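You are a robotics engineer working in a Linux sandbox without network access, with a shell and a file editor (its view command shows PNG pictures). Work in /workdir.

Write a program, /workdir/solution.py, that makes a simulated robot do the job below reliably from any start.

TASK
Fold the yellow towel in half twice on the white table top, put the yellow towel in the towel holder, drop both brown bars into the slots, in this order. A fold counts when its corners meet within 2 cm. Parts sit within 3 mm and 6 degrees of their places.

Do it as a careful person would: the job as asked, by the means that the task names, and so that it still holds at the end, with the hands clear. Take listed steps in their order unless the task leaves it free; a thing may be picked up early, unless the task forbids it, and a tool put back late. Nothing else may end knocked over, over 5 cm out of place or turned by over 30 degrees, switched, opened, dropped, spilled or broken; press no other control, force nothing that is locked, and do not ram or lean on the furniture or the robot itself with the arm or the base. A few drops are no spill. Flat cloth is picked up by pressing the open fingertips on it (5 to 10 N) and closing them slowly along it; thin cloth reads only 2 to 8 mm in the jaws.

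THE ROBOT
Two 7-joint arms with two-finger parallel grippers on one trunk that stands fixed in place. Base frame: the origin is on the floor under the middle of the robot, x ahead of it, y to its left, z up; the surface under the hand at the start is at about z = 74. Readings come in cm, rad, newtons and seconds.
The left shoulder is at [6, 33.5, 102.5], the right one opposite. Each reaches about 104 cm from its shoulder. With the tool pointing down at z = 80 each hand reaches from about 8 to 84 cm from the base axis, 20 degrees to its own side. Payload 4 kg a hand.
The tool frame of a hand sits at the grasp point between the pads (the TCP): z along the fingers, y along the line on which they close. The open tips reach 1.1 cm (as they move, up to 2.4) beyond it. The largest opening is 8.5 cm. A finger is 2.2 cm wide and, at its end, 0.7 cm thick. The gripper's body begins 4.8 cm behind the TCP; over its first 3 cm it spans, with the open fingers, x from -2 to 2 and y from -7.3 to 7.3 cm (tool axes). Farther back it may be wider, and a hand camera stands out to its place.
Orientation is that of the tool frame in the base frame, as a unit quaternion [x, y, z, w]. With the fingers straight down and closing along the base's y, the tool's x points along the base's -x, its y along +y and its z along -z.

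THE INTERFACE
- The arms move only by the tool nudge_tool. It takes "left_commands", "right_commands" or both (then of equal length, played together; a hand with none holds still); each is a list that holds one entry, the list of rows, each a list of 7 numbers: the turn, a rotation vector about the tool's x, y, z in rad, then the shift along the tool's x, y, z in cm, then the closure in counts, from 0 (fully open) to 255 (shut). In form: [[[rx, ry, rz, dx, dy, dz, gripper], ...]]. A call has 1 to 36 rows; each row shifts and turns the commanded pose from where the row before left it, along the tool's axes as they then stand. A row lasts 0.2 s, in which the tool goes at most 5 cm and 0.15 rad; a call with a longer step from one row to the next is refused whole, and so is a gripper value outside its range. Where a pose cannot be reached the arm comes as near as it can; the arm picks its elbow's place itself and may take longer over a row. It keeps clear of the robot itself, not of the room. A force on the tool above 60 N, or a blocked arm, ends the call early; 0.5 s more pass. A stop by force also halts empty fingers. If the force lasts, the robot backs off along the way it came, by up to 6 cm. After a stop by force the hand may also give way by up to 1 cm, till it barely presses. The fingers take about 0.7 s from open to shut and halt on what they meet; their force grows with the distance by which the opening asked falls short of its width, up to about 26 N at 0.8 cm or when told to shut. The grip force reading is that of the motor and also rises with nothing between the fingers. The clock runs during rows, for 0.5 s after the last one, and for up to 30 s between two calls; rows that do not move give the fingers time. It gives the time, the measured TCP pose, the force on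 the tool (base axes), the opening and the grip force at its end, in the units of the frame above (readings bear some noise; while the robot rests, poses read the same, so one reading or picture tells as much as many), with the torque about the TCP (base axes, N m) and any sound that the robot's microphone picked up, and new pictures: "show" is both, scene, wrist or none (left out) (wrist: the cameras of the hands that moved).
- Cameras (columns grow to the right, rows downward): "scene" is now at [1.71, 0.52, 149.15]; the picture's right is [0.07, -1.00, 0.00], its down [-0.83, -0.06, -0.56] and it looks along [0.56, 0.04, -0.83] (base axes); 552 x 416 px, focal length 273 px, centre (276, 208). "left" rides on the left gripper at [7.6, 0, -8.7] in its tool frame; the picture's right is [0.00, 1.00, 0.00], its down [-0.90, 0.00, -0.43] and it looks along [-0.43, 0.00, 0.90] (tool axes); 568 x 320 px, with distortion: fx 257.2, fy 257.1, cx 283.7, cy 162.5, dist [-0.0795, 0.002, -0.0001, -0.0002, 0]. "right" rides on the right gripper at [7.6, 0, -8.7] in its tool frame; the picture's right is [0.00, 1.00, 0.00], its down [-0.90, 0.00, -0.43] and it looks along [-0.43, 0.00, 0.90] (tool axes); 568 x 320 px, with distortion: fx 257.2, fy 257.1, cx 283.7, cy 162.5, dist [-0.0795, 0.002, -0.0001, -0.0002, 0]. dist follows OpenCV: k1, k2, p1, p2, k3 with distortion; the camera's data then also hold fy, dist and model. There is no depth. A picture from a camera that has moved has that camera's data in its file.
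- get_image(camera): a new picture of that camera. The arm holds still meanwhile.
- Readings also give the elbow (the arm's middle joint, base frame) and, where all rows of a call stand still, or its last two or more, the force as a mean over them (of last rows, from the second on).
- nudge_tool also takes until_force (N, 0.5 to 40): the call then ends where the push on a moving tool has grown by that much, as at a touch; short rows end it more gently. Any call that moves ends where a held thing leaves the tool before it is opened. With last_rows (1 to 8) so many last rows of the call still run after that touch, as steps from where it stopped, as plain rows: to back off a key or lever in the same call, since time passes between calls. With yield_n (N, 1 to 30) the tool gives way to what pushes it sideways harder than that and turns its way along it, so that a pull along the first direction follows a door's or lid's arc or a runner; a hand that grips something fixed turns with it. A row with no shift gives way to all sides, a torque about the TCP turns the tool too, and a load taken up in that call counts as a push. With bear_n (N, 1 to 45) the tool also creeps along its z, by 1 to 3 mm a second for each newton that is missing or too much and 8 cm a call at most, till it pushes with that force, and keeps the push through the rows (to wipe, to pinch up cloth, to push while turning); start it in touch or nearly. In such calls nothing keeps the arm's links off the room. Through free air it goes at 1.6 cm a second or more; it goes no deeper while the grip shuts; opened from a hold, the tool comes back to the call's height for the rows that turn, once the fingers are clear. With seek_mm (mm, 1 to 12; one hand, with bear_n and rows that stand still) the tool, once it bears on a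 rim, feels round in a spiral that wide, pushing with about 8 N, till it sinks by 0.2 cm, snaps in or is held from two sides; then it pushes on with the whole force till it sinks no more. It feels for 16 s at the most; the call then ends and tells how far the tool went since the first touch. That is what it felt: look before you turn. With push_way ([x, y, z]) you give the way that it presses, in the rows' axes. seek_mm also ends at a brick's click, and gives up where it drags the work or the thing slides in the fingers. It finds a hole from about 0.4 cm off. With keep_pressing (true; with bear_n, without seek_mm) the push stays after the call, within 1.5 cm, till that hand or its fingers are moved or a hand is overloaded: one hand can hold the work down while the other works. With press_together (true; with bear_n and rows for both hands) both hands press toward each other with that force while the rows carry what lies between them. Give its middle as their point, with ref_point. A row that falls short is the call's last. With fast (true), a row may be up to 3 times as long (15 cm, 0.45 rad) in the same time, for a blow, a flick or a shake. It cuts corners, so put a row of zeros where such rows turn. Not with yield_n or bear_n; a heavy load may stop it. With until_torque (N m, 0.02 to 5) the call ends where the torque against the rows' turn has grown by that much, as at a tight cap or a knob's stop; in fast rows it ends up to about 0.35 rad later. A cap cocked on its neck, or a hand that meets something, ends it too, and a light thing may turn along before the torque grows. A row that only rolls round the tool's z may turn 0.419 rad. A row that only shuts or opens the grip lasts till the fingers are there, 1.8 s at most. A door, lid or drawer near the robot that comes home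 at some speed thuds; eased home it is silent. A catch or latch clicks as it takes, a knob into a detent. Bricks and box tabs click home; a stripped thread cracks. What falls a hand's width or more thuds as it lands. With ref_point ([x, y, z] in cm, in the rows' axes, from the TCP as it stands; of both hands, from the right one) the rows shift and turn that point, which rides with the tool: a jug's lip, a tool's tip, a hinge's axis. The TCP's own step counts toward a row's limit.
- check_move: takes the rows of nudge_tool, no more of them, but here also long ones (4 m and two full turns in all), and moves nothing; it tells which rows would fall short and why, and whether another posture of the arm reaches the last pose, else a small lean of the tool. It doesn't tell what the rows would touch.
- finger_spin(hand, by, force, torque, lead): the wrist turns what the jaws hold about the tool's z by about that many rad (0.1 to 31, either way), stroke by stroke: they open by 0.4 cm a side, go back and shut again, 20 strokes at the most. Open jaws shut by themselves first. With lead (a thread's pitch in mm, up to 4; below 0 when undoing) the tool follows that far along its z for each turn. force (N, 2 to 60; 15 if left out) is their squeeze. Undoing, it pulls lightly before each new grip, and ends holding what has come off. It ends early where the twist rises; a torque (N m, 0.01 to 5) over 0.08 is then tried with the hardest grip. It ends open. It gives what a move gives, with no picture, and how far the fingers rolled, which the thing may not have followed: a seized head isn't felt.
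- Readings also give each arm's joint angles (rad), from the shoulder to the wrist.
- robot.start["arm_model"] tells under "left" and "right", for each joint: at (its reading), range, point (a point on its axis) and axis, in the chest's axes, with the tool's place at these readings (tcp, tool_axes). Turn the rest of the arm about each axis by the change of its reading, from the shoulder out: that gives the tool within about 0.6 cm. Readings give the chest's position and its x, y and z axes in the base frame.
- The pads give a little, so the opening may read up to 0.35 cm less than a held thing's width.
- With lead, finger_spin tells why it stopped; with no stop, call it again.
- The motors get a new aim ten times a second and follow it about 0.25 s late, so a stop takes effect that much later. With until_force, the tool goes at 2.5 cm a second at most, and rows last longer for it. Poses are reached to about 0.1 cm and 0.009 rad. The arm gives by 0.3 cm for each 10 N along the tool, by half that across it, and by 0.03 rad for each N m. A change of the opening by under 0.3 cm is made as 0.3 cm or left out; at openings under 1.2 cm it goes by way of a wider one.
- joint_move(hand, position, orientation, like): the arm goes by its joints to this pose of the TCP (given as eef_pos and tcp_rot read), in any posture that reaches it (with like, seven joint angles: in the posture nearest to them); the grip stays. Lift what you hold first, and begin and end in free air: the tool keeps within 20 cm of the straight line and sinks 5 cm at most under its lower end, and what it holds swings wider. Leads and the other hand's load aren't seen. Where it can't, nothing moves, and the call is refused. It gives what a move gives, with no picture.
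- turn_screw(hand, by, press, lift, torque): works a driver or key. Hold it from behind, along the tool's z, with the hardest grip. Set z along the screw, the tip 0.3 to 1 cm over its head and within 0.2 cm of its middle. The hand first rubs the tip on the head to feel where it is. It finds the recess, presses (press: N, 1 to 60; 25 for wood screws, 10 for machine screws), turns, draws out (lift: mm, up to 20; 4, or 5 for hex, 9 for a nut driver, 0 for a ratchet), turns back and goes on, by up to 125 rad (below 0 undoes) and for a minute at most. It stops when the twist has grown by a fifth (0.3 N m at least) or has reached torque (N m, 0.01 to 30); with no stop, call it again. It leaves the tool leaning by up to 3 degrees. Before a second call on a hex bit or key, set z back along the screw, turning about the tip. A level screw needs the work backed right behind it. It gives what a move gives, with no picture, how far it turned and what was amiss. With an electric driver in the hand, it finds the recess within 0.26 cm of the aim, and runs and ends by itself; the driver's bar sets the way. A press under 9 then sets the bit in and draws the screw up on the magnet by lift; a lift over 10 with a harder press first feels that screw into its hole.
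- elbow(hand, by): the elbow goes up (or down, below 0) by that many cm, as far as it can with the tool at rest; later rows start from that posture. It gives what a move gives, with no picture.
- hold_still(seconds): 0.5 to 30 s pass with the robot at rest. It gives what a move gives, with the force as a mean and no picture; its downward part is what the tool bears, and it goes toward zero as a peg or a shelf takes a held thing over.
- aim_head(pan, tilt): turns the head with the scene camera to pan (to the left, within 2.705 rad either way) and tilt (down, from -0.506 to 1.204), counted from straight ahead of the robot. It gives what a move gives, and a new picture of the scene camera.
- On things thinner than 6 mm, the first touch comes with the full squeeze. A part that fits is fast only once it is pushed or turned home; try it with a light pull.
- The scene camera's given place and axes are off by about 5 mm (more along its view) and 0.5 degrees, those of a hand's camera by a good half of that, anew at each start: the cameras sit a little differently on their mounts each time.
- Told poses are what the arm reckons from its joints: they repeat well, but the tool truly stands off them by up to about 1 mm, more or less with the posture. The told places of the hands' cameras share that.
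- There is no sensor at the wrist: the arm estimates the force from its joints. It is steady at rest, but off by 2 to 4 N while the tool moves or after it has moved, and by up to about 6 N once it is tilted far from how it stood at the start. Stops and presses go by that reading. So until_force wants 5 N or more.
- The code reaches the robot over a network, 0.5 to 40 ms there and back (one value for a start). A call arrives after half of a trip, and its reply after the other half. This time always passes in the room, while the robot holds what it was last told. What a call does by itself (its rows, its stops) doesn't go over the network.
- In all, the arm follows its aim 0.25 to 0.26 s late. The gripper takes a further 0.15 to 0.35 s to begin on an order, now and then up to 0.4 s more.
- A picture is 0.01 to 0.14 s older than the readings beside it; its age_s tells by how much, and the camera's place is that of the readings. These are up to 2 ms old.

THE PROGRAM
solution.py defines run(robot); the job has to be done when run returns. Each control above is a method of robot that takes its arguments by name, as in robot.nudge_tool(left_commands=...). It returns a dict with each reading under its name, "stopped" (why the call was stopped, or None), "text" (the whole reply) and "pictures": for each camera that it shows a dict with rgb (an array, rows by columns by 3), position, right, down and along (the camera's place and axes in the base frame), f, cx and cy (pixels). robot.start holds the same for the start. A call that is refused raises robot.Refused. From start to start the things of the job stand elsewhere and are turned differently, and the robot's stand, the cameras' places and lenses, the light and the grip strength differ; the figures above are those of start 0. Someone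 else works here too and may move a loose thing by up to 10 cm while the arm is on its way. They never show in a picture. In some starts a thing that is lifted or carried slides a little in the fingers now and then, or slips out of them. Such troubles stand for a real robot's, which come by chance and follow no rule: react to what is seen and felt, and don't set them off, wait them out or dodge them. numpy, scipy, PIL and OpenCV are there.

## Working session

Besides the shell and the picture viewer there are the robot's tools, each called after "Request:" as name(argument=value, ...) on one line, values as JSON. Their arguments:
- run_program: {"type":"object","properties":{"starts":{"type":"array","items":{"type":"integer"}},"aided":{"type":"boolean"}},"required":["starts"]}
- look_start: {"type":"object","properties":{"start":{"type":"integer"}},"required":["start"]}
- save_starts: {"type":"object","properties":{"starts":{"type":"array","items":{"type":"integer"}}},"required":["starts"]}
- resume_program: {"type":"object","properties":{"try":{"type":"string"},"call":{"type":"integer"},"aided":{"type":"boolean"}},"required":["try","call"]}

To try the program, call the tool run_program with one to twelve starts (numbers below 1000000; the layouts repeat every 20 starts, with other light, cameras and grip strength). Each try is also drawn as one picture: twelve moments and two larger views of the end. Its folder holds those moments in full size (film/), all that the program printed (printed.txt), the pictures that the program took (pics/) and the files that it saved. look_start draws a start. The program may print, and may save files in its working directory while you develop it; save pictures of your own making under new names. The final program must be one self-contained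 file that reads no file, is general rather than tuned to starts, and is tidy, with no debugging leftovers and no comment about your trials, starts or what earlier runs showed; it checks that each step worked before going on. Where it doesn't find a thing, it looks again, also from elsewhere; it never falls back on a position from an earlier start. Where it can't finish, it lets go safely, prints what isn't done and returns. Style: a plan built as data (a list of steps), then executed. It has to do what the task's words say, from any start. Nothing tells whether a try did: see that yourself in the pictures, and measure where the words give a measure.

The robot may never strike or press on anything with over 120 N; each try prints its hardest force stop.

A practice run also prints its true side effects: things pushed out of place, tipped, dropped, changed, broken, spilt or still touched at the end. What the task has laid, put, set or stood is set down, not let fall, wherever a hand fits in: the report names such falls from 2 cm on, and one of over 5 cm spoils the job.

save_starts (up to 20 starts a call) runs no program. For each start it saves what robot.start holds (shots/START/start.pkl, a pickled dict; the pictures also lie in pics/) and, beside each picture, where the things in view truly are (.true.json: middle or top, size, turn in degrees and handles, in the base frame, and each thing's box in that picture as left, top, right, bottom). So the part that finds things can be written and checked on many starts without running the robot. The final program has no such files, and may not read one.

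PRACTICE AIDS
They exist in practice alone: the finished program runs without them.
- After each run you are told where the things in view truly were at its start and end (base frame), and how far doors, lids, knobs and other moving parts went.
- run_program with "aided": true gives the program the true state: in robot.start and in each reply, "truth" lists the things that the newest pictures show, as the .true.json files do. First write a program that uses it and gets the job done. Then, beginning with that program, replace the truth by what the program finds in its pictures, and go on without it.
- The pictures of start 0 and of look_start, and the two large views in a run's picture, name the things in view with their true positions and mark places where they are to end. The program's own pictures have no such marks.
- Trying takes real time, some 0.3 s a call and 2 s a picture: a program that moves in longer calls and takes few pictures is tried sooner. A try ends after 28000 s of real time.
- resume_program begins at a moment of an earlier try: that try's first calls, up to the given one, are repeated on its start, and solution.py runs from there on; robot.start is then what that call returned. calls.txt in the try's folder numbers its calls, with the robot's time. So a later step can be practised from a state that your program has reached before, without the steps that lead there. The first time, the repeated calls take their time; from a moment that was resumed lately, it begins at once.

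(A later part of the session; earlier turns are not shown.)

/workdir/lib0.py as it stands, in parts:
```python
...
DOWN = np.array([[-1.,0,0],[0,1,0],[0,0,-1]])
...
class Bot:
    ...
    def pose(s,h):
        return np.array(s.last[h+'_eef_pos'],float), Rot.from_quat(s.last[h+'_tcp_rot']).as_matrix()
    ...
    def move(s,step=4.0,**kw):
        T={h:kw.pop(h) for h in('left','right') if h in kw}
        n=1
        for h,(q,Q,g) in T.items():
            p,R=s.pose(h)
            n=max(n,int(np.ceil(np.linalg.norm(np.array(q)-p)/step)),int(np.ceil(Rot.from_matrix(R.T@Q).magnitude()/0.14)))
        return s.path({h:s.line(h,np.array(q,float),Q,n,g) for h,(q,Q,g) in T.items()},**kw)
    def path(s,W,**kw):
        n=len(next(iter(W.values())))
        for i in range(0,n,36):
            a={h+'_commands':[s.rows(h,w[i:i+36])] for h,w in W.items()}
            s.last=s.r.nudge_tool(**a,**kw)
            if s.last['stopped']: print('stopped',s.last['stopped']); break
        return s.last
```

Request:
run_program(starts=[0], aided=true)

```text
start 0: the program ran to its end; ended at 11 s after 5 calls; force stops 0; side effects: none; picture: runs/002_start0/film.png
truly, at the start (base frame, cm): yellow towel middle [60.0, -1.5, 74.1], its own corners [[74.6, 19.3, 74.1], [45.4, 19.3, 74.1], [45.4, -22.1, 74.1], [74.7, -22.4, 74.1]], 99% lying open; white table top top [73.5, -21.5, 74.0], turned 90.0 degrees; towel holder top [59.0, 35.5, 74.8], turned 90.0 degrees; holder bar middle [58.5, -27.9, 75.0], turned -179.0 degrees; holder bar middle [60.3, -37.7, 75.0], turned 179.0 degrees; towel holder middle [59.0, 35.5, 77.0], turned -90.0 degrees; teal mailer left inner wall middle [53.5, -43.8, 74.1], turned to 0.0 degrees (shut 90.0, open 0.0); teal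 mailer left wall top middle [53.5, -46.7, 74.1], turned to 0.0 degrees (shut 90.0, open 0.0); teal mailer left outer wall middle [53.5, -49.7, 74.1], turned to -0.0 degrees (shut 90.0, open 0.0); teal mailer left front ear middle [45.6, -50.4, 74.1], turned to -0.0 degrees (shut 90.0, open 0.0); teal mailer left back ear middle [61.4, -50.4, 74.1], turned to 0.0 degrees (shut 90.0, open 0.0); teal mailer left lid wing middle [69.6, -51.6, 74.1], turned to 0.0 degrees (shut 90.0, open 0.0)
truly, at the end (base frame, cm): yellow towel middle [60.0, -1.5, 74.1], its own corners [[74.6, 19.3, 74.1], [45.4, 19.3, 74.1], [45.4, -22.1, 74.1], [74.7, -22.4, 74.1]], 99% lying open; white table top top [73.5, -21.5, 74.0], turned 90.0 degrees; towel holder top [59.0, 35.5, 74.8], turned 90.0 degrees; holder bar middle [58.5, -27.9, 75.0], turned -179.0 degrees; holder bar middle [60.3, -37.7, 75.0], turned 179.0 degrees; towel holder middle [59.0, 35.5, 77.0], turned -90.0 degrees; teal mailer left inner wall middle [53.5, -43.8, 74.1], turned to 0.0 degrees (shut 90.0, open 0.0); teal mailer left wall top middle [53.5, -46.7, 74.1], turned to 0.0 degrees (shut 90.0, open 0.0); teal mailer left outer wall middle [53.5, -49.7, 74.1], turned to -0.0 degrees (shut 90.0, open 0.0); teal mailer left front ear middle [45.6, -50.4, 74.1], turned to -0.0 degrees (shut 90.0, open 0.0); teal mailer left back ear middle [61.4, -50.4, 74.1], turned to 0.0 degrees (shut 90.0, open 0.0); teal mailer left lid wing middle [69.6, -51.6, 74.1], turned to 0.0 degrees (shut 90.0, open 0.0); teal mailer middle [53.5, -61.0, 74.1], turned -90.0 degrees; teal mailer front wall middle [45.5, -61.0, 74.1], turned to 0.0 degrees (shut 90.0, open 0.0); teal mailer back wall middle [61.6, -61.0, 74.1],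 turned to -0.0 degrees (shut 90.0, open 0.0)
truly, parts that move: teal mailer left inner wall turns from 90 (shut) to 0 (open) degrees: 0 at the start, 0 to 0 on the way, 0 at the end; teal mailer left wall top turns from 90 (shut) to 0 (open) degrees: 0 at the start, 0 to 0 on the way, 0 at the end; teal mailer left outer wall turns from 90 (shut) to 0 (open) degrees: -0 at the start, -0 to -0 on the way, -0 at the end; teal mailer left front ear turns from 90 (shut) to 0 (open) degrees: -0 at the start, -0 to -0 on the way, -0 at the end; teal mailer left back ear turns from 90 (shut) to 0 (open) degrees: 0 at the start, 0 to 0 on the way, 0 at the end; teal mailer left lid wing turns from 90 (shut) to 0 (open) degrees: 0 at the start, 0 to 0 on the way, 0 at the end; teal mailer back wall turns from 90 (shut) to 0 (open) degrees: -0 at the start, -0 to -0 on the way, -0 at the end; teal mailer lid turns from 90 (shut) to 0 (open) degrees: -0 at the start, -0 to -0 on the way, -0 at the end
', 'centre': [53.5, -61.0, 74.1], 'size': [17.1, 10.8, 0.3], 'yaw': -90.0, 'tilt': 0, 'foot_top_z': [74.0, 74.3]}, {'name': 'teal mailer lid', 'centre': [69.5, -61.0, 74.1], 'moves': 'turns', 'axis': [0.0, -1.0, 0.0], 'pivot': [64.2, -61.0, 74.1], 'now': -0.0, 'shut_open': [90.0, 0.0]}, {'name': 'teal mailer front wall', 'centre': [45.5, -61.0, 74.1], 'moves': 'turns', 'axis': [0.0, 1.0, 0.0], 'pivot': [48.1, -61.0, 74.1], 'now': 0.0, 'shut_open': [90.0, 0.0]}]
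stopped stopped in row 4 (left hand): the arm was blocked (upper arm on something outside); the commanded pose is now the measured one
t: 8.6
left_eef_pos: [57.45, 37.48, 85.92]
left_tcp_rot: [-0.629, 0.776, 0.034, 0.035]
left_force: [-1.0, 0.4, -0.3]
left_torque: [-0.05, -0.15, -0.1]
left_finger_gap: 8.51
left_grasp_force: 0.1
left_joint angles: [-0.195, 0.688, -0.269, 1.539, 0.33, 0.949, 1.569]
left_elbow: [32.02, 38.72, 135.09]
right_eef_pos: [49.78, -28.11, 81.77]
right_tcp_rot: [-0.561, 0.828, -0.001, 0.001]
right_force: [-0.9, -0.4, 0.2]
right_torque: [0.12, -0.2, 0.06]
right_finger_gap: 8.51
right_grasp_force: 0.1
right_joint angles: [-0.506, 1.7, -2.033, 1.82, 1.588, 2.051, 3.053]
right_elbow: [41.89, -54.51, 97.69]
right hand out of reach, approached as far as the arm can: row 1 (row 1: joint 6, 7 at its end (1 is at the shoulder); short by 0.7 cm and 0.122 rad)
left joints allow a turn about the tool's z of: [1.92, -5.76]
right joints allow a turn about the tool's z of: [6.109, 0.0]
chest position: [-0.02, -0.01, 102.49]
chest axes: [[1.0, 0.0, 0.0], [0.0, 1.0, 0.0], [0.0, 0.0, 1.0]]
head pan, tilt: [0.07, 0.974]
stops so far: 1
t: 10.9
left_eef_pos: [59.0, 39.96, 99.97]
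left_tcp_rot: [0.708, -0.707, 0.002, 0.0]
left_force: [-0.4, 0.5, -1.8]
left_torque: [-0.03, -0.04, -0.22]
left_finger_gap: 8.51
left_grasp_force: 0.1
left_joint angles: [-0.291, 0.592, -0.291, 1.215, 0.162, 1.354, 1.583]
left_elbow: [28.21, 40.3, 137.51]
right_eef_pos: [50.09, -28.13, 100.03]
right_tcp_rot: [-0.002, 1.0, 0.001, -0.001]
right_force: [-1.4, -0.7, 0.3]
right_torque: [0.11, -0.18, -0.21]
right_finger_gap: 8.51
right_grasp_force: 0.1
right_joint angles: [-0.623, 1.004, -1.731, 1.534, 1.0, 1.724, 2.142]
right_elbow: [33.81, -54.5, 125.62]
left joints allow a turn about the tool's z of: [1.92, -5.411]
right joints allow a turn about the tool's z of: [6.109, -1.047]
chest position: [-0.02, -0.01, 102.49]
chest axes: [[1.0, 0.0, 0.0], [0.0, 1.0, 0.0], [0.0, 0.0, 1.0]]
head pan, tilt: [0.07, 0.974]
stops so far: 1
```

```bash
cd /workdir; ls -R runs | head -80; cat runs/002_start0/calls.txt | cut -c1-400; head -c 3000 runs/002_start0/printed.txt
```

```text
runs:
002_start0

runs/002_start0:
calls.txt
film
film.png
pics
printed.txt
solution.py

runs/002_start0/film:
00_0s.png
01_0s.png
02_2s.png
03_2s.png
04_2s.png
05_8s.png
06_8s.png
07_11s.png
08_11s.png
09_11s.png
10_11s.png
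11_11s.png

runs/002_start0/pics:
000_left.json
000_left.png
000_right.json
000_right.png
000_scene.json
000_scene.png
001_left.json
001_left.png
001_right.json
001_right.png
001_scene.json
001_scene.png
002_left.json
002_left.png
002_right.json
002_right.png
003_left.json
003_left.png
003_right.json
003_right.png
005_left.json
005_left.png
005_right.json
005_right.png
006_left.json
006_left.png
006_right.json
006_right.png
006_scene.json
006_scene.png
1 2.3 s nudge_tool
2 3.8 s nudge_tool
3 7.7 s nudge_tool
4 8.6 s nudge_tool
5 10.9 s nudge_tool
t: 2.3
left_eef_pos: [58.97, 35.45, 95.08]
left_tcp_rot: [-0.001, 1.0, 0.0, 0.0]
left_force: [-1.2, -0.6, -1.2]
left_torque: [0.12, -0.19, -0.02]
left_finger_gap: 8.51
left_grasp_force: 0.1
left_joint angles: [-0.293, 0.642, -0.436, 1.328, 0.271, 1.23, 2.983]
left_elbow: [29.7, 40.81, 136.41]
right_eef_pos: [59.99, -33.02, 87.97]
right_tcp_rot: [0.0, 1.0, 0.0, 0.001]
right_force: [0.3, 0.3, 2.0]
right_torque: [-0.11, 0.02, 0.02]
right_finger_gap: 8.51
right_grasp_force: 0.1
right_joint angles: [-0.401, 0.827, -0.761, 1.393, 0.588, 1.154, 2.707]
right_elbow: [33.91, -45.7, 131.31]
left joints allow a turn about the tool's z of: [0.524, -6.283]
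right joints allow a turn about the tool's z of: [6.283, -0.524]
chest position: [-0.02, -0.01, 102.49]
chest axes: [[1.0, 0.0, 0.0], [0.0, 1.0, 0.0], [0.0, 0.0, 1.0]]
head pan, tilt: [0.07, 0.974]
dict_keys(['stopped', 'text', 't', 'left_eef_pos', 'left_tcp_rot', 'left_force', 'left_torque', 'left_finger_gap', 'left_grasp_force', 'left_joint angles', 'left_elbow', 'right_eef_pos', 'right_tcp_rot', 'right_force', 'right_torque', 'right_finger_gap', 'right_grasp_force', 'right_joint angles', 'right_elbow', "left joints allow a turn about the tool's z of", "right joints allow a turn about the tool's z of", 'chest position', 'chest axes', 'head pan, tilt', 'truth', 'pictures'])
[{'name': 'yellow towel', 'centre': [60.0, -1.5, 74.1], 'corners': [[45.4, 19.3, 74.1], [45.4, -22.1, 74.1], [74.7, -22.4, 74.1], [74.6, 19.3, 74.1]], 'top_z': 75.0, 'own_corners': [[74.6, 19.3, 74.1], [45.4, 19.3, 74.1], [45.4, -22.1, 74.1], [74.7, -22.4, 74.1]], 'lies_open': 0.99}, {'name': 'white table top', 'top': [73.5, -21.5, 74.0], 'size': [146.0, 68.0], 'yaw': 90.0}, {'name': 'towel holder', 'top': [59.0, 35.5, 74.8], 'size': [21.2, 28.2], 'yaw': 90.0}, {'name': 'holder bar', 'centre': [58.5, -27.9, 75.0], 'size': [24.2, 1.8, 2.0], 'yaw': -179.0, 'tilt': 0, 'foot_top_z': [74.0, 76.0]}, {'name': 'holder bar', 'centre': [60.3, -37.7, 75.0], 'size': [24.2, 1.8, 2.0], 'yaw': 179.0, 'tilt': 0, 'foot_top_z': [74.0, 76.0]}, {'name': 'teal mailer left inner wall', 'centre': [53.5, -43.8, 74.1], 'handles': [[53.5, -42.0, 74.1]], 'moves': 'turns', 'axis': [1.0, 0.0, 0.0], 'pivot': [53.5, -46.4, 74.1], 'now': 0.0, 'shut_open': [90.0, 0.0]}, {'name': 'towel holder', 'centre': [59.0, 35.5, 77.0], 'size': [23.6, 30.6, 6.0], 'yaw': -90.0, 'tilt': 0, 'foot_top_z': [74.0, 80.0]}, {'name': 'teal mailer left wall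 top', 'centre': [53.5, -46.7, 74.1], 'moves': 'turns', 'axis': [1.0, 0.0, 0.0], 'pivot': [53.5, -47.1, 74.1], 'now': 0.0, 'shut_open': [90.0, 0.0]}, {'name': 'teal mailer left back ear', 'centre': [61.4, -50.4, 74.1], 'handles': [[61.0, -48.5, 74.1]], 'moves': 'turns', 'axis': [1.0, 0.0, 0.0], 'pivot': [61.6, -52.7, 74.1], 'now': 0.0, 'shut_open': [90.0, 0.0]}, {'name': 'teal mailer left outer wall', 'centre': [53.5, -49.7, 74.1], 'moves': 'turns', 'axis': [1.0, 0.0, 0.0], 'pivot': [53.5, -52.4, 74.1], 'now': -0.0, 'shut_open': [90.0, 0.0]
```

View /workdir/runs/002_start0/film.png

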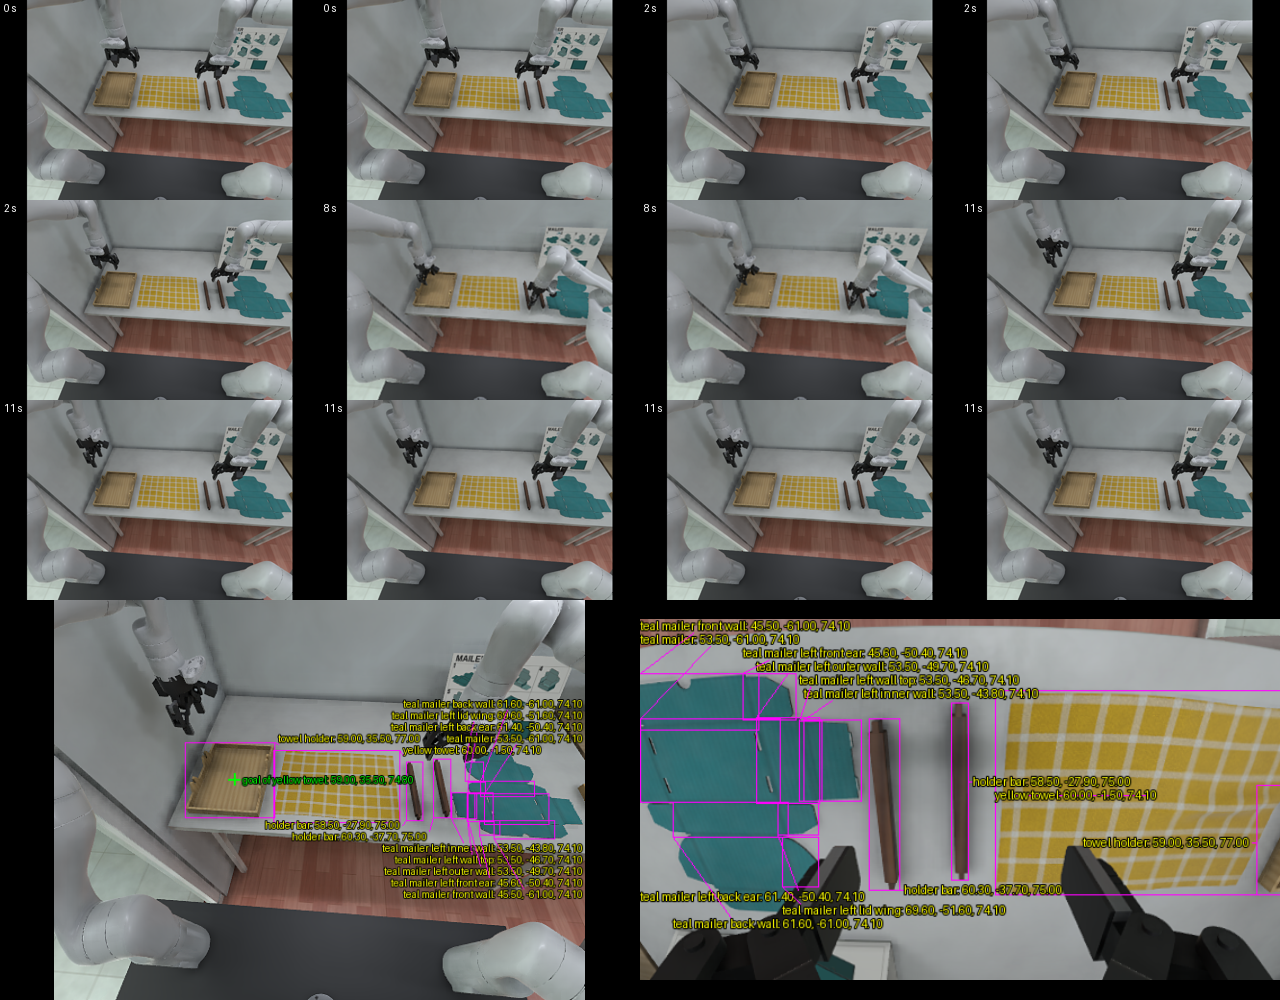

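```bash
cd /workdir; cat > mont.py <<'EOF'
import sys,cv2,numpy as np
out=sys.argv[1]; cols=int(sys.argv[2]); sc=float(sys.argv[3]); fs=sys.argv[4:]
ims=[]
for f in fs:
    im=cv2.imread(f); im=cv2.resize(im,None,fx=sc,fy=sc,interpolation=cv2.INTER_CUBIC if sc>1 else cv2.INTER_AREA)
    cv2.putText(im,f.split('/')[-1],(3,14),0,0.5,(0,0,255),1); ims.append(im)
h=max(i.shape[0] for i in ims); w=max(i.shape[1] for i in ims)
rows=(len(ims)+cols-1)//cols
M=np.zeros((rows*h,cols*w,3),np.uint8)
for k,i in enumerate(ims): M[k//cols*h:k//cols*h+i.shape[0],k%cols*w:k%cols*w+i.shape[1]]=i
cv2.imwrite(out,M)
EOF
P=runs/002_start0/pics; python3 mont.py v/a.png 2 1.6 $P/001_left.png $P/002_left.png $P/003_left.png $P/005_left.png $P/002_right.png $P/003_right.png
```

```text
(no output)
```

View /workdir/v/a.png

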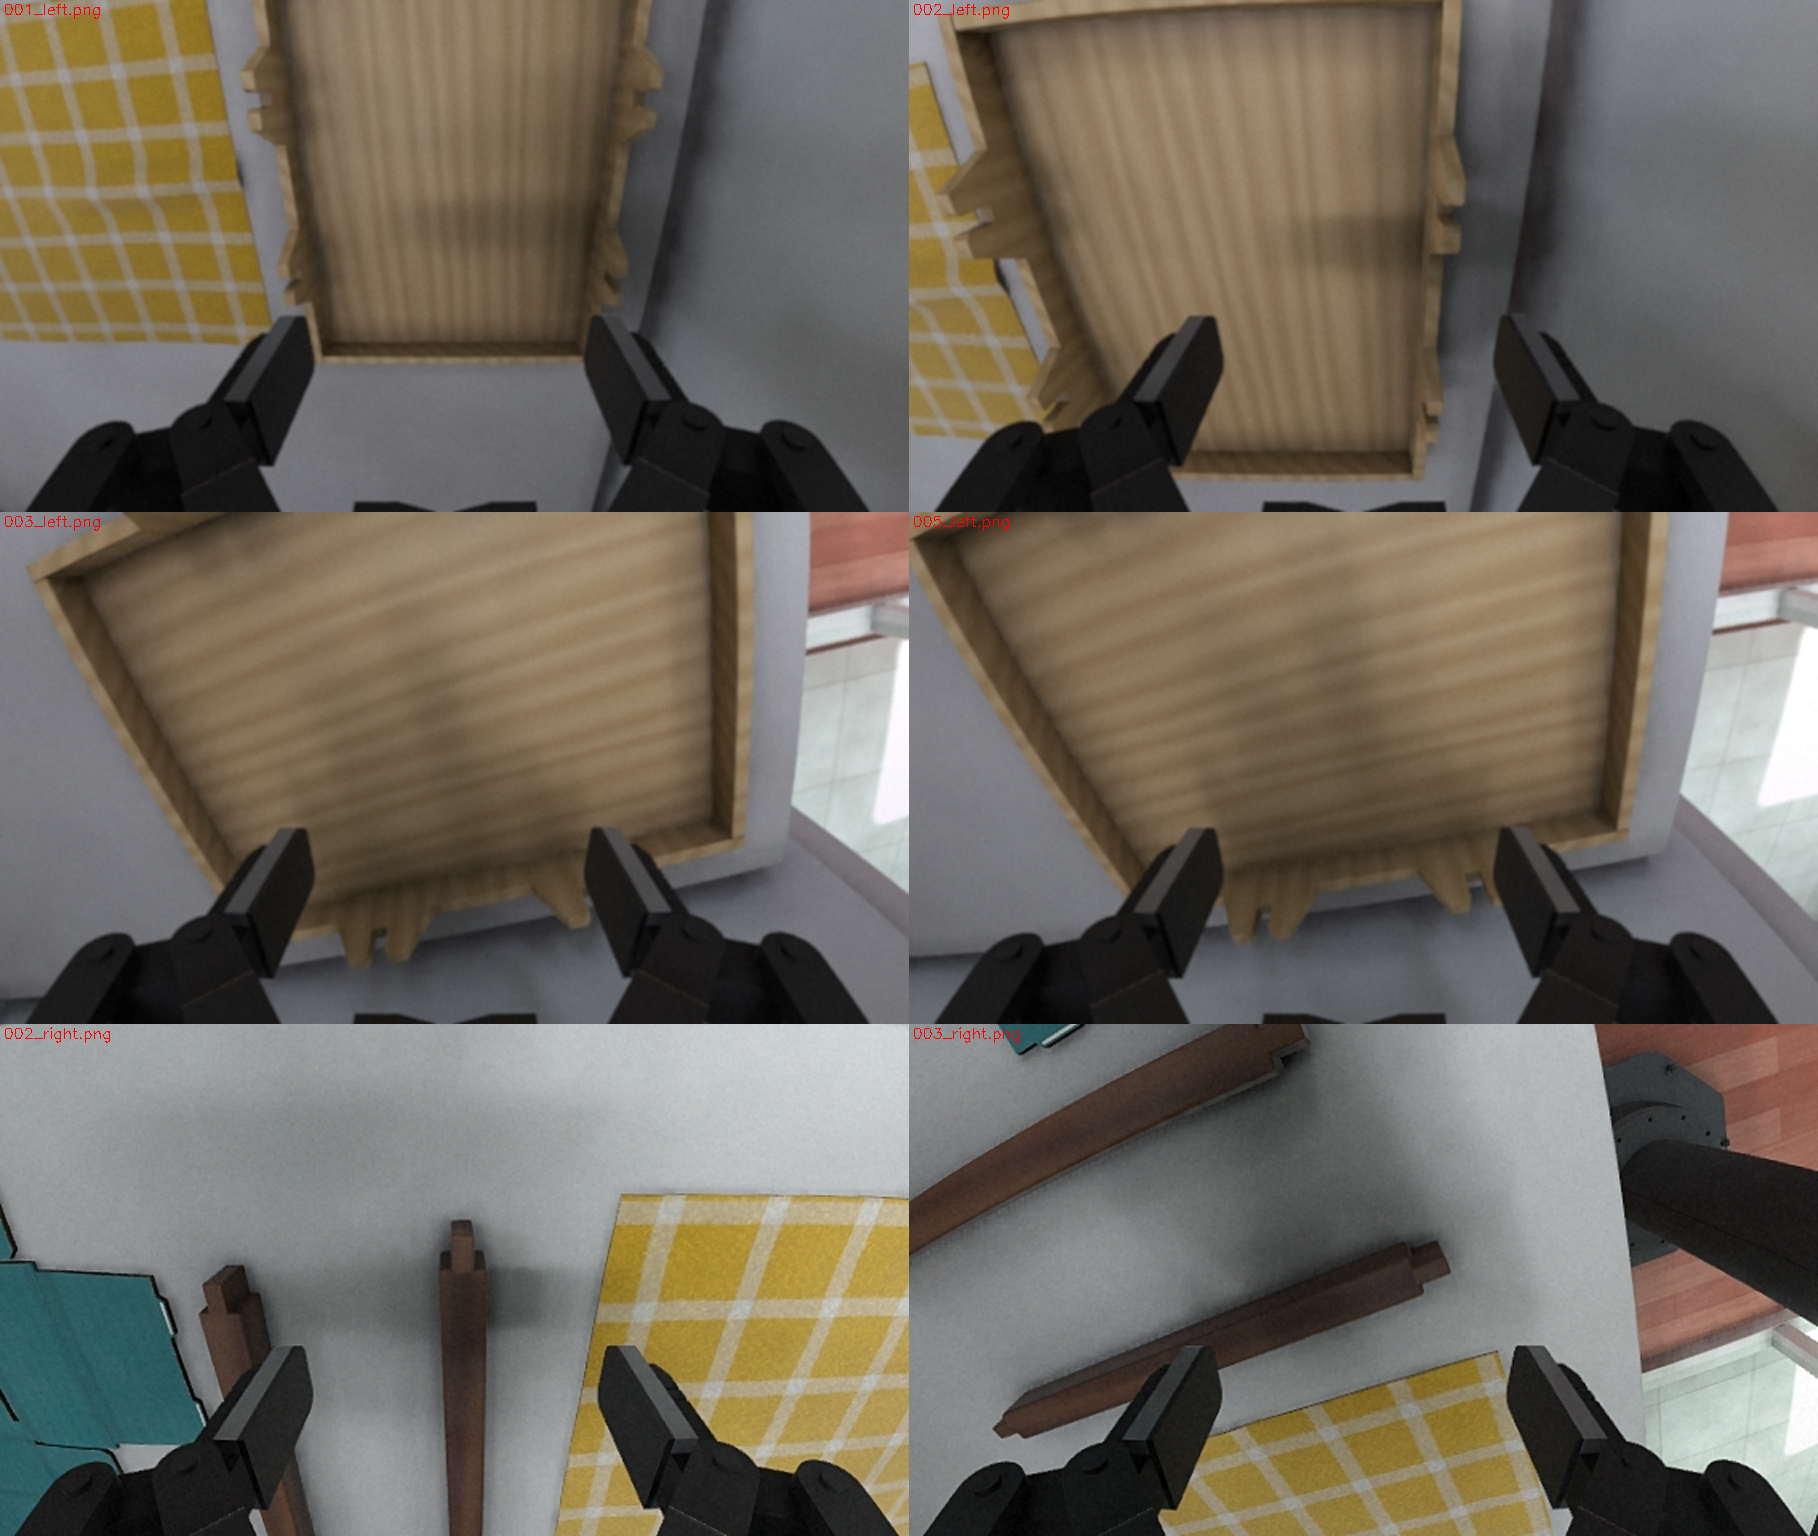

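```bash
cd /workdir; cat >> lib0.py <<'EOF'
def G(gap): return float(np.clip(255*(1-gap/8.5),0,255))
def towel(r):
    for t in r.get('truth',[]):
        if t['name']=='yellow towel': return t
def rep(b,tag):
    r=b.last; t=towel(r)
    print(tag,'t',r['t'],*[f"{h[0]}:{r[h+'_eef_pos']} F{r[h+'_force']} gap{r[h+'_finger_gap']} gf{r[h+'_grasp_force']}" for h in('left','right')])
    if t and r.get('pictures'): print('    own',t['own_corners'],'top',t['top_z'],'open',t['lies_open'])
    if r['stopped']: print('    STOP',r['stopped'])
EOF
cat lib0.py > solution.py; cat >> solution.py <<'EOF'
def run(robot):
    b=Bot(robot)
    c=np.array(towel(robot.start)['own_corners'])
    gap=4.0
    pl=c[1]+[1.3,-gap/2-1.0,0]; pr=c[2]+[1.3,gap/2+1.0,0]
    up=lambda p,z:np.array([p[0],p[1],z])
    b.move(left=(up(pl,78),DOWN,G(gap)),right=(up(pr,78),DOWN,G(gap)),show='both'); rep(b,'above')
    z=[[0,0,0,0,0,0,G(gap)]]*4
    b.last=robot.nudge_tool(left_commands=[z],right_commands=[z],bear_n=7,show='both'); rep(b,'bear'); print(b.last['text'])
    z=[[0,0,0,0,0,0,float(g)] for g in np.linspace(G(gap),255,14)]+[[0,0,0,0,0,0,255]]*3
    b.last=robot.nudge_tool(left_commands=[z],right_commands=[z],bear_n=7,show='both'); rep(b,'closed'); print(b.last['text'])
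    L=c[0,0]-c[1,0]
    for seg in ([0.1,0.2,0.3],[0.4,0.5],[0.6,0.7,0.8],[0.9,1.0]):
        W={}
        for h,p in(('left',pl),('right',pr)):
            W[h]=[]
            for t in np.linspace(seg[0]-0.1,seg[-1],len(seg)*3+1)[1:]:
                W[h].append((np.array([p[0]+(L-2.6)*(1-np.cos(np.pi*t))/2,p[1],77+10*np.sin(np.pi*t)]),DOWN,255))
        b.path(W,show='both'); rep(b,'arc%.1f'%seg[-1])
    (ql,_),(qr,_)=b.pose('left'),b.pose('right')
    b.path({'left':[(ql,DOWN,G(3))]*4,'right':[(qr,DOWN,G(3))]*4},show='both'); rep(b,'open')
    b.move(left=(ql+[0,0,6],DOWN,G(3)),right=(qr+[0,0,6],DOWN,G(3)),show='both'); rep(b,'up')
    b.move(left=([58,15,98],DOWN,0),right=([58,-18,98],DOWN,0),show='both'); rep(b,'look')
EOF
```

```text
(no output)
```

Request:
run_program(starts=[0], aided=true)

```text
start 0: the program ran to its end; ended at 21 s after 10 calls; force stops 0; side effects: none; picture: runs/003_start0/film.png
truly, at the start (base frame, cm): yellow towel middle [60.0, -1.5, 74.1], its own corners [[74.6, 19.3, 74.1], [45.4, 19.3, 74.1], [45.4, -22.1, 74.1], [74.7, -22.4, 74.1]], 99% lying open; white table top top [73.5, -21.5, 74.0], turned 90.0 degrees; towel holder top [59.0, 35.5, 74.8], turned 90.0 degrees; holder bar middle [58.5, -27.9, 75.0], turned -179.0 degrees; holder bar middle [60.3, -37.7, 75.0], turned 179.0 degrees; towel holder middle [59.0, 35.5, 77.0], turned -90.0 degrees; teal mailer left inner wall middle [53.5, -43.8, 74.1], turned to 0.0 degrees (shut 90.0, open 0.0); teal mailer left wall top middle [53.5, -46.7, 74.1], turned to 0.0 degrees (shut 90.0, open 0.0); teal mailer left outer wall middle [53.5, -49.7, 74.1], turned to -0.0 degrees (shut 90.0, open 0.0); teal mailer left front ear middle [45.6, -50.4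, 74.1], turned to -0.0 degrees (shut 90.0, open 0.0); teal mailer left back ear middle [61.4, -50.4, 74.1], turned to 0.0 degrees (shut 90.0, open 0.0); teal mailer left lid wing middle [69.6, -51.6, 74.1], turned to 0.0 degrees (shut 90.0, open 0.0)
truly, at the end (base frame, cm): yellow towel middle [65.9, 1.3, 74.5], its own corners [[75.1, 19.8, 74.1], [73.5, 19.6, 74.3], [46.6, -7.5, 74.1], [71.7, -21.7, 74.1]], 60% lying open; white table top top [73.5, -21.5, 74.0], turned 90.0 degrees; towel holder top [59.0, 35.5, 74.8], turned 90.0 degrees; holder bar middle [58.5, -27.9, 75.0], turned -179.0 degrees; holder bar middle [60.3, -37.7, 75.0], turned 179.0 degrees; towel holder middle [59.0, 35.5, 77.0], turned -90.0 degrees; teal mailer left inner wall middle [53.5, -43.8, 74.1], turned to 0.0 degrees (shut 90.0, open 0.0); teal mailer left wall top middle [53.5, -46.7, 74.1], turned to 0.0 degrees (shut 90.0, open 0.0); teal mailer left outer wall middle [53.5, -49.7, 74.1], turned to -0.0 degrees (shut 90.0, open 0.0); teal mailer left back ear middle [61.4, -50.4, 74.1], turned to 0.0 degrees (shut 90.0, open 0.0); teal mailer left front ear middle [45.6, -50.4, 74.1], turned to -0.0 degrees (shut 90.0, open 0.0); teal mailer left lid wing middle [69.6, -51.6, 74.1], turned to 0.0 degrees (shut 90.0, open 0.0)
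truly, parts that move: teal mailer left inner wall turns from 90 (shut) to 0 (open) degrees: 0 at the start, 0 to 0 on the way, 0 at the end; teal mailer left wall top turns from 90 (shut) to 0 (open) degrees: 0 at the start, 0 to 0 on the way, 0 at the end; teal mailer left outer wall turns from 90 (shut) to 0 (open) degrees: -0 at the start, -0 to -0 on the way, -0 at the end; teal mailer left front ear turns from 90 (shut) to 0 (open) degrees: -0 at the start, -0 to -0 on the way, -0 at the end; teal mailer left back ear turns from 90 (shut) to 0 (open) degrees: 0 at the start, 0 to 0 on the way, 0 at the end; teal mailer left lid wing turns from 90 (shut) to 0 (open) degrees: 0 at the start, 0 to 0 on the way, 0 at the end; teal mailer front wall turns from 90 (shut) to 0 (open) degrees: 0 at the start, 0 to 0 on the way, 0 at the end; teal mailer back wall turns from 90 (shut) to 0 (open) degrees: -0 at the start, -0 to -0 on the way, -0 at the end
ce: [0.3, -1.4, 6.8]
left_mean force: [-0.28, -0.92, 6.69]
left_torque: [-0.04, -0.1, -0.18]
left_finger_gap: 0.24
left_grasp_force: 21.1
left_joint angles: [0.162, 0.749, -0.339, 1.871, 0.422, 0.585, 2.377]
left_elbow: [34.21, 29.0, 133.4]
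right_eef_pos: [46.65, -19.09, 76.52]
right_tcp_rot: [-0.003, 1.0, 0.001, 0.003]
right_force: [1.1, 1.1, 7.2]
right_mean force: [-0.26, 0.22, 5.6]
right_torque: [-0.19, 0.02, -0.04]
right_finger_gap: 0.0
right_grasp_force: 21.4
right_joint angles: [-0.084, 0.81, -0.621, 1.901, 0.747, 0.67, 2.149]
right_elbow: [36.08, -36.19, 131.69]
left joints allow a turn about the tool's z of: [1.222, -6.283]
right joints allow a turn about the tool's z of: [6.283, -1.222]
chest position: [-0.03, -0.01, 102.49]
chest axes: [[1.0, 0.0, 0.0002], [0.0, 1.0, 0.0], [-0.0002, 0.0, 1.0]]
head pan, tilt: [0.07, 0.974]
arc0.3 t 10.3 l:[52.11, 16.45, 84.67] F[-0.2, 0.4, -1.8] gap0.24 gf21.1 r:[52.25, -19.18, 84.88] F[0.7, -1.6, -0.4] gap0.0 gf21.2
    own [[75.7, 19.7, 74.1], [50.8, 17.0, 80.8], [42.7, -17.4, 74.1], [72.3, -22.0, 74.1]] top 83.6 open 0.9
arc0.5 t 12.0 l:[59.94, 16.37, 86.96] F[-1.4, 0.1, -1.7] gap0.24 gf21.3 r:[59.98, -19.0, 86.96] F[-1.0, -0.7, -0.4] gap0.0 gf21.1
    own [[75.7, 19.7, 74.1], [58.6, 16.9, 83.1], [43.4, -13.1, 74.1], [71.8, -22.0, 74.1]] top 85.9 open 0.75
arc0.8 t 14.3 l:[70.73, 16.22, 82.91] F[-1.1, -0.1, -0.6] gap0.24 gf21.4 r:[70.76, -19.1, 82.94] F[0.5, -0.6, 0.4] gap0.0 gf20.9
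    own [[75.7, 19.7, 74.1], [69.5, 16.9, 79.1], [46.0, -8.3, 74.1], [71.6, -21.9, 74.1]] top 81.8 open 0.61
arc1.0 t 16.1 l:[73.34, 16.37, 76.92] F[-0.4, 0.6, 0.5] gap0.24 gf21.1 r:[73.23, -19.09, 76.95] F[-0.2, 0.5, 2.6] gap0.0 gf21.2
    own [[75.0, 19.8, 74.1], [72.0, 17.9, 74.4], [46.6, -7.5, 74.1], [71.7, -21.7, 74.1]] top 76.8 open 0.59
open t 17.4 l:[73.36, 16.33, 76.97] F[-1.8, -0.5, -1.4] gap3.04 gf0.1 r:[73.31, -19.13, 77.02] F[-0.3, -0.5, 0.9] gap2.99 gf0.0
    own [[75.0, 19.8, 74.1], [72.5, 18.9, 74.4], [46.6, -7.5, 74.1], [71.7, -21.7, 74.1]] top 76.7 open 0.59
up t 18.3 l:[73.33, 16.43, 82.93] F[0.3, 0.4, -1.1] gap3.04 gf0.1 r:[73.2, -19.09, 82.93] F[0.4, -2.1, -1.4] gap2.99 gf0.0
    own [[75.1, 19.8, 74.1], [73.5, 19.6, 74.3], [46.6, -7.5, 74.1], [71.7, -21.7, 74.1]] top 76.7 open 0.6
look t 20.8 l:[58.04, 14.95, 97.99] F[-0.2, 0.2, -1.3] gap8.51 gf0.1 r:[58.11, -18.0, 98.02] F[-0.2, 0.9, 0.1] gap8.47 gf0.1
    own [[75.1, 19.8, 74.1], [73.5, 19.6, 74.3], [46.6, -7.5, 74.1], [71.7, -21.7, 74.1]] top 76.7 open 0.6
```

```bash
cd /workdir; ls runs; grep -v "joint\|chest\|head\|torque\|elbow" runs/003*/printed.txt
```

```text
002_start0
003_start0
above t 1.9 l:[46.69, 16.3, 77.99] F[-0.6, -0.4, -1.0] gap4.0 gf0.1 r:[46.71, -19.05, 77.95] F[-1.2, 0.9, 1.0] gap4.05 gf0.1
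    own [[74.6, 19.3, 74.1], [45.4, 19.3, 74.1], [45.4, -22.1, 74.1], [74.7, -22.4, 74.1]] top 75.0 open 0.99
bear t 3.2 l:[46.71, 16.31, 76.64] F[-1.0, 0.5, -0.9] gap4.0 gf0.1 r:[46.66, -19.12, 77.21] F[0.8, -0.6, 1.4] gap4.05 gf0.0
    own [[74.6, 19.3, 74.1], [45.4, 19.3, 74.1], [45.4, -22.1, 74.1], [74.7, -22.4, 74.1]] top 75.0 open 0.99
t: 3.2
left_eef_pos: [46.71, 16.31, 76.64]
left_tcp_rot: [-0.001, 1.0, 0.0, -0.002]
left_force: [-1.0, 0.5, -0.9]
left_mean force: [-0.39, 0.09, -1.11]
left_finger_gap: 4.0
left_grasp_force: 0.1
right_eef_pos: [46.66, -19.12, 77.21]
right_tcp_rot: [0.0, 1.0, -0.001, -0.001]
right_force: [0.8, -0.6, 1.4]
right_mean force: [0.33, -1.14, 1.33]
right_finger_gap: 4.05
right_grasp_force: 0.0
closed t 8.0 l:[46.79, 16.12, 76.55] F[0.3, -1.4, 6.8] gap0.24 gf21.1 r:[46.65, -19.09, 76.52] F[1.1, 1.1, 7.2] gap0.0 gf21.4
    own [[75.0, 19.4, 74.1], [45.6, 17.5, 74.1], [45.1, -20.4, 74.1], [73.6, -22.3, 74.1]] top 75.5 open 0.98
t: 8.0
left_eef_pos: [46.79, 16.12, 76.55]
left_tcp_rot: [0.004, 1.0, -0.002, 0.003]
left_force: [0.3, -1.4, 6.8]
left_mean force: [-0.28, -0.92, 6.69]
left_finger_gap: 0.24
left_grasp_force: 21.1
right_eef_pos: [46.65, -19.09, 76.52]
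right_tcp_rot: [-0.003, 1.0, 0.001, 0.003]
right_force: [1.1, 1.1, 7.2]
right_mean force: [-0.26, 0.22, 5.6]
right_finger_gap: 0.0
right_grasp_force: 21.4
arc0.3 t 10.3 l:[52.11, 16.45, 84.67] F[-0.2, 0.4, -1.8] gap0.24 gf21.1 r:[52.25, -19.18, 84.88] F[0.7, -1.6, -0.4] gap0.0 gf21.2
    own [[75.7, 19.7, 74.1], [50.8, 17.0, 80.8], [42.7, -17.4, 74.1], [72.3, -22.0, 74.1]] top 83.6 open 0.9
arc0.5 t 12.0 l:[59.94, 16.37, 86.96] F[-1.4, 0.1, -1.7] gap0.24 gf21.3 r:[59.98, -19.0, 86.96] F[-1.0, -0.7, -0.4] gap0.0 gf21.1
    own [[75.7, 19.7, 74.1], [58.6, 16.9, 83.1], [43.4, -13.1, 74.1], [71.8, -22.0, 74.1]] top 85.9 open 0.75
arc0.8 t 14.3 l:[70.73, 16.22, 82.91] F[-1.1, -0.1, -0.6] gap0.24 gf21.4 r:[70.76, -19.1, 82.94] F[0.5, -0.6, 0.4] gap0.0 gf20.9
    own [[75.7, 19.7, 74.1], [69.5, 16.9, 79.1], [46.0, -8.3, 74.1], [71.6, -21.9, 74.1]] top 81.8 open 0.61
arc1.0 t 16.1 l:[73.34, 16.37, 76.92] F[-0.4, 0.6, 0.5] gap0.24 gf21.1 r:[73.23, -19.09, 76.95] F[-0.2, 0.5, 2.6] gap0.0 gf21.2
    own [[75.0, 19.8, 74.1], [72.0, 17.9, 74.4], [46.6, -7.5, 74.1], [71.7, -21.7, 74.1]] top 76.8 open 0.59
open t 17.4 l:[73.36, 16.33, 76.97] F[-1.8, -0.5, -1.4] gap3.04 gf0.1 r:[73.31, -19.13, 77.02] F[-0.3, -0.5, 0.9] gap2.99 gf0.0
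    own [[75.0, 19.8, 74.1], [72.5, 18.9, 74.4], [46.6, -7.5, 74.1], [71.7, -21.7, 74.1]] top 76.7 open 0.59
up t 18.3 l:[73.33, 16.43, 82.93] F[0.3, 0.4, -1.1] gap3.04 gf0.1 r:[73.2, -19.09, 82.93] F[0.4, -2.1, -1.4] gap2.99 gf0.0
    own [[75.1, 19.8, 74.1], [73.5, 19.6, 74.3], [46.6, -7.5, 74.1], [71.7, -21.7, 74.1]] top 76.7 open 0.6
look t 20.8 l:[58.04, 14.95, 97.99] F[-0.2, 0.2, -1.3] gap8.51 gf0.1 r:[58.11, -18.0, 98.02] F[-0.2, 0.9, 0.1] gap8.47 gf0.1
    own [[75.1, 19.8, 74.1], [73.5, 19.6, 74.3], [46.6, -7.5, 74.1], [71.7, -21.7, 74.1]] top 76.7 open 0.6
```

```bash
cd /workdir; P=runs/003_start0/pics; ls $P | grep png | tr '\n' ' '; python3 mont.py v/a.png 3 1.1 $P/002_left.png $P/003_left.png $P/003_right.png $P/004_left.png $P/005_left.png $P/006_left.png $P/007_left.png $P/009_left.png $P/010_left.png $P/005_scene.png $P/007_scene.png $P/010_scene.png
```

```text
000_left.png 000_right.png 000_scene.png 001_left.png 001_right.png 001_scene.png 002_left.png 002_right.png 002_scene.png 003_left.png 003_right.png 003_scene.png 004_left.png 004_right.png 004_scene.png 005_left.png 005_right.png 005_scene.png 006_left.png 006_right.png 006_scene.png 007_left.png 007_right.png 007_scene.png 008_left.png 008_right.png 008_scene.png 009_left.png 009_right.png 009_scene.png 010_left.png 010_right.png 010_scene.png 
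```

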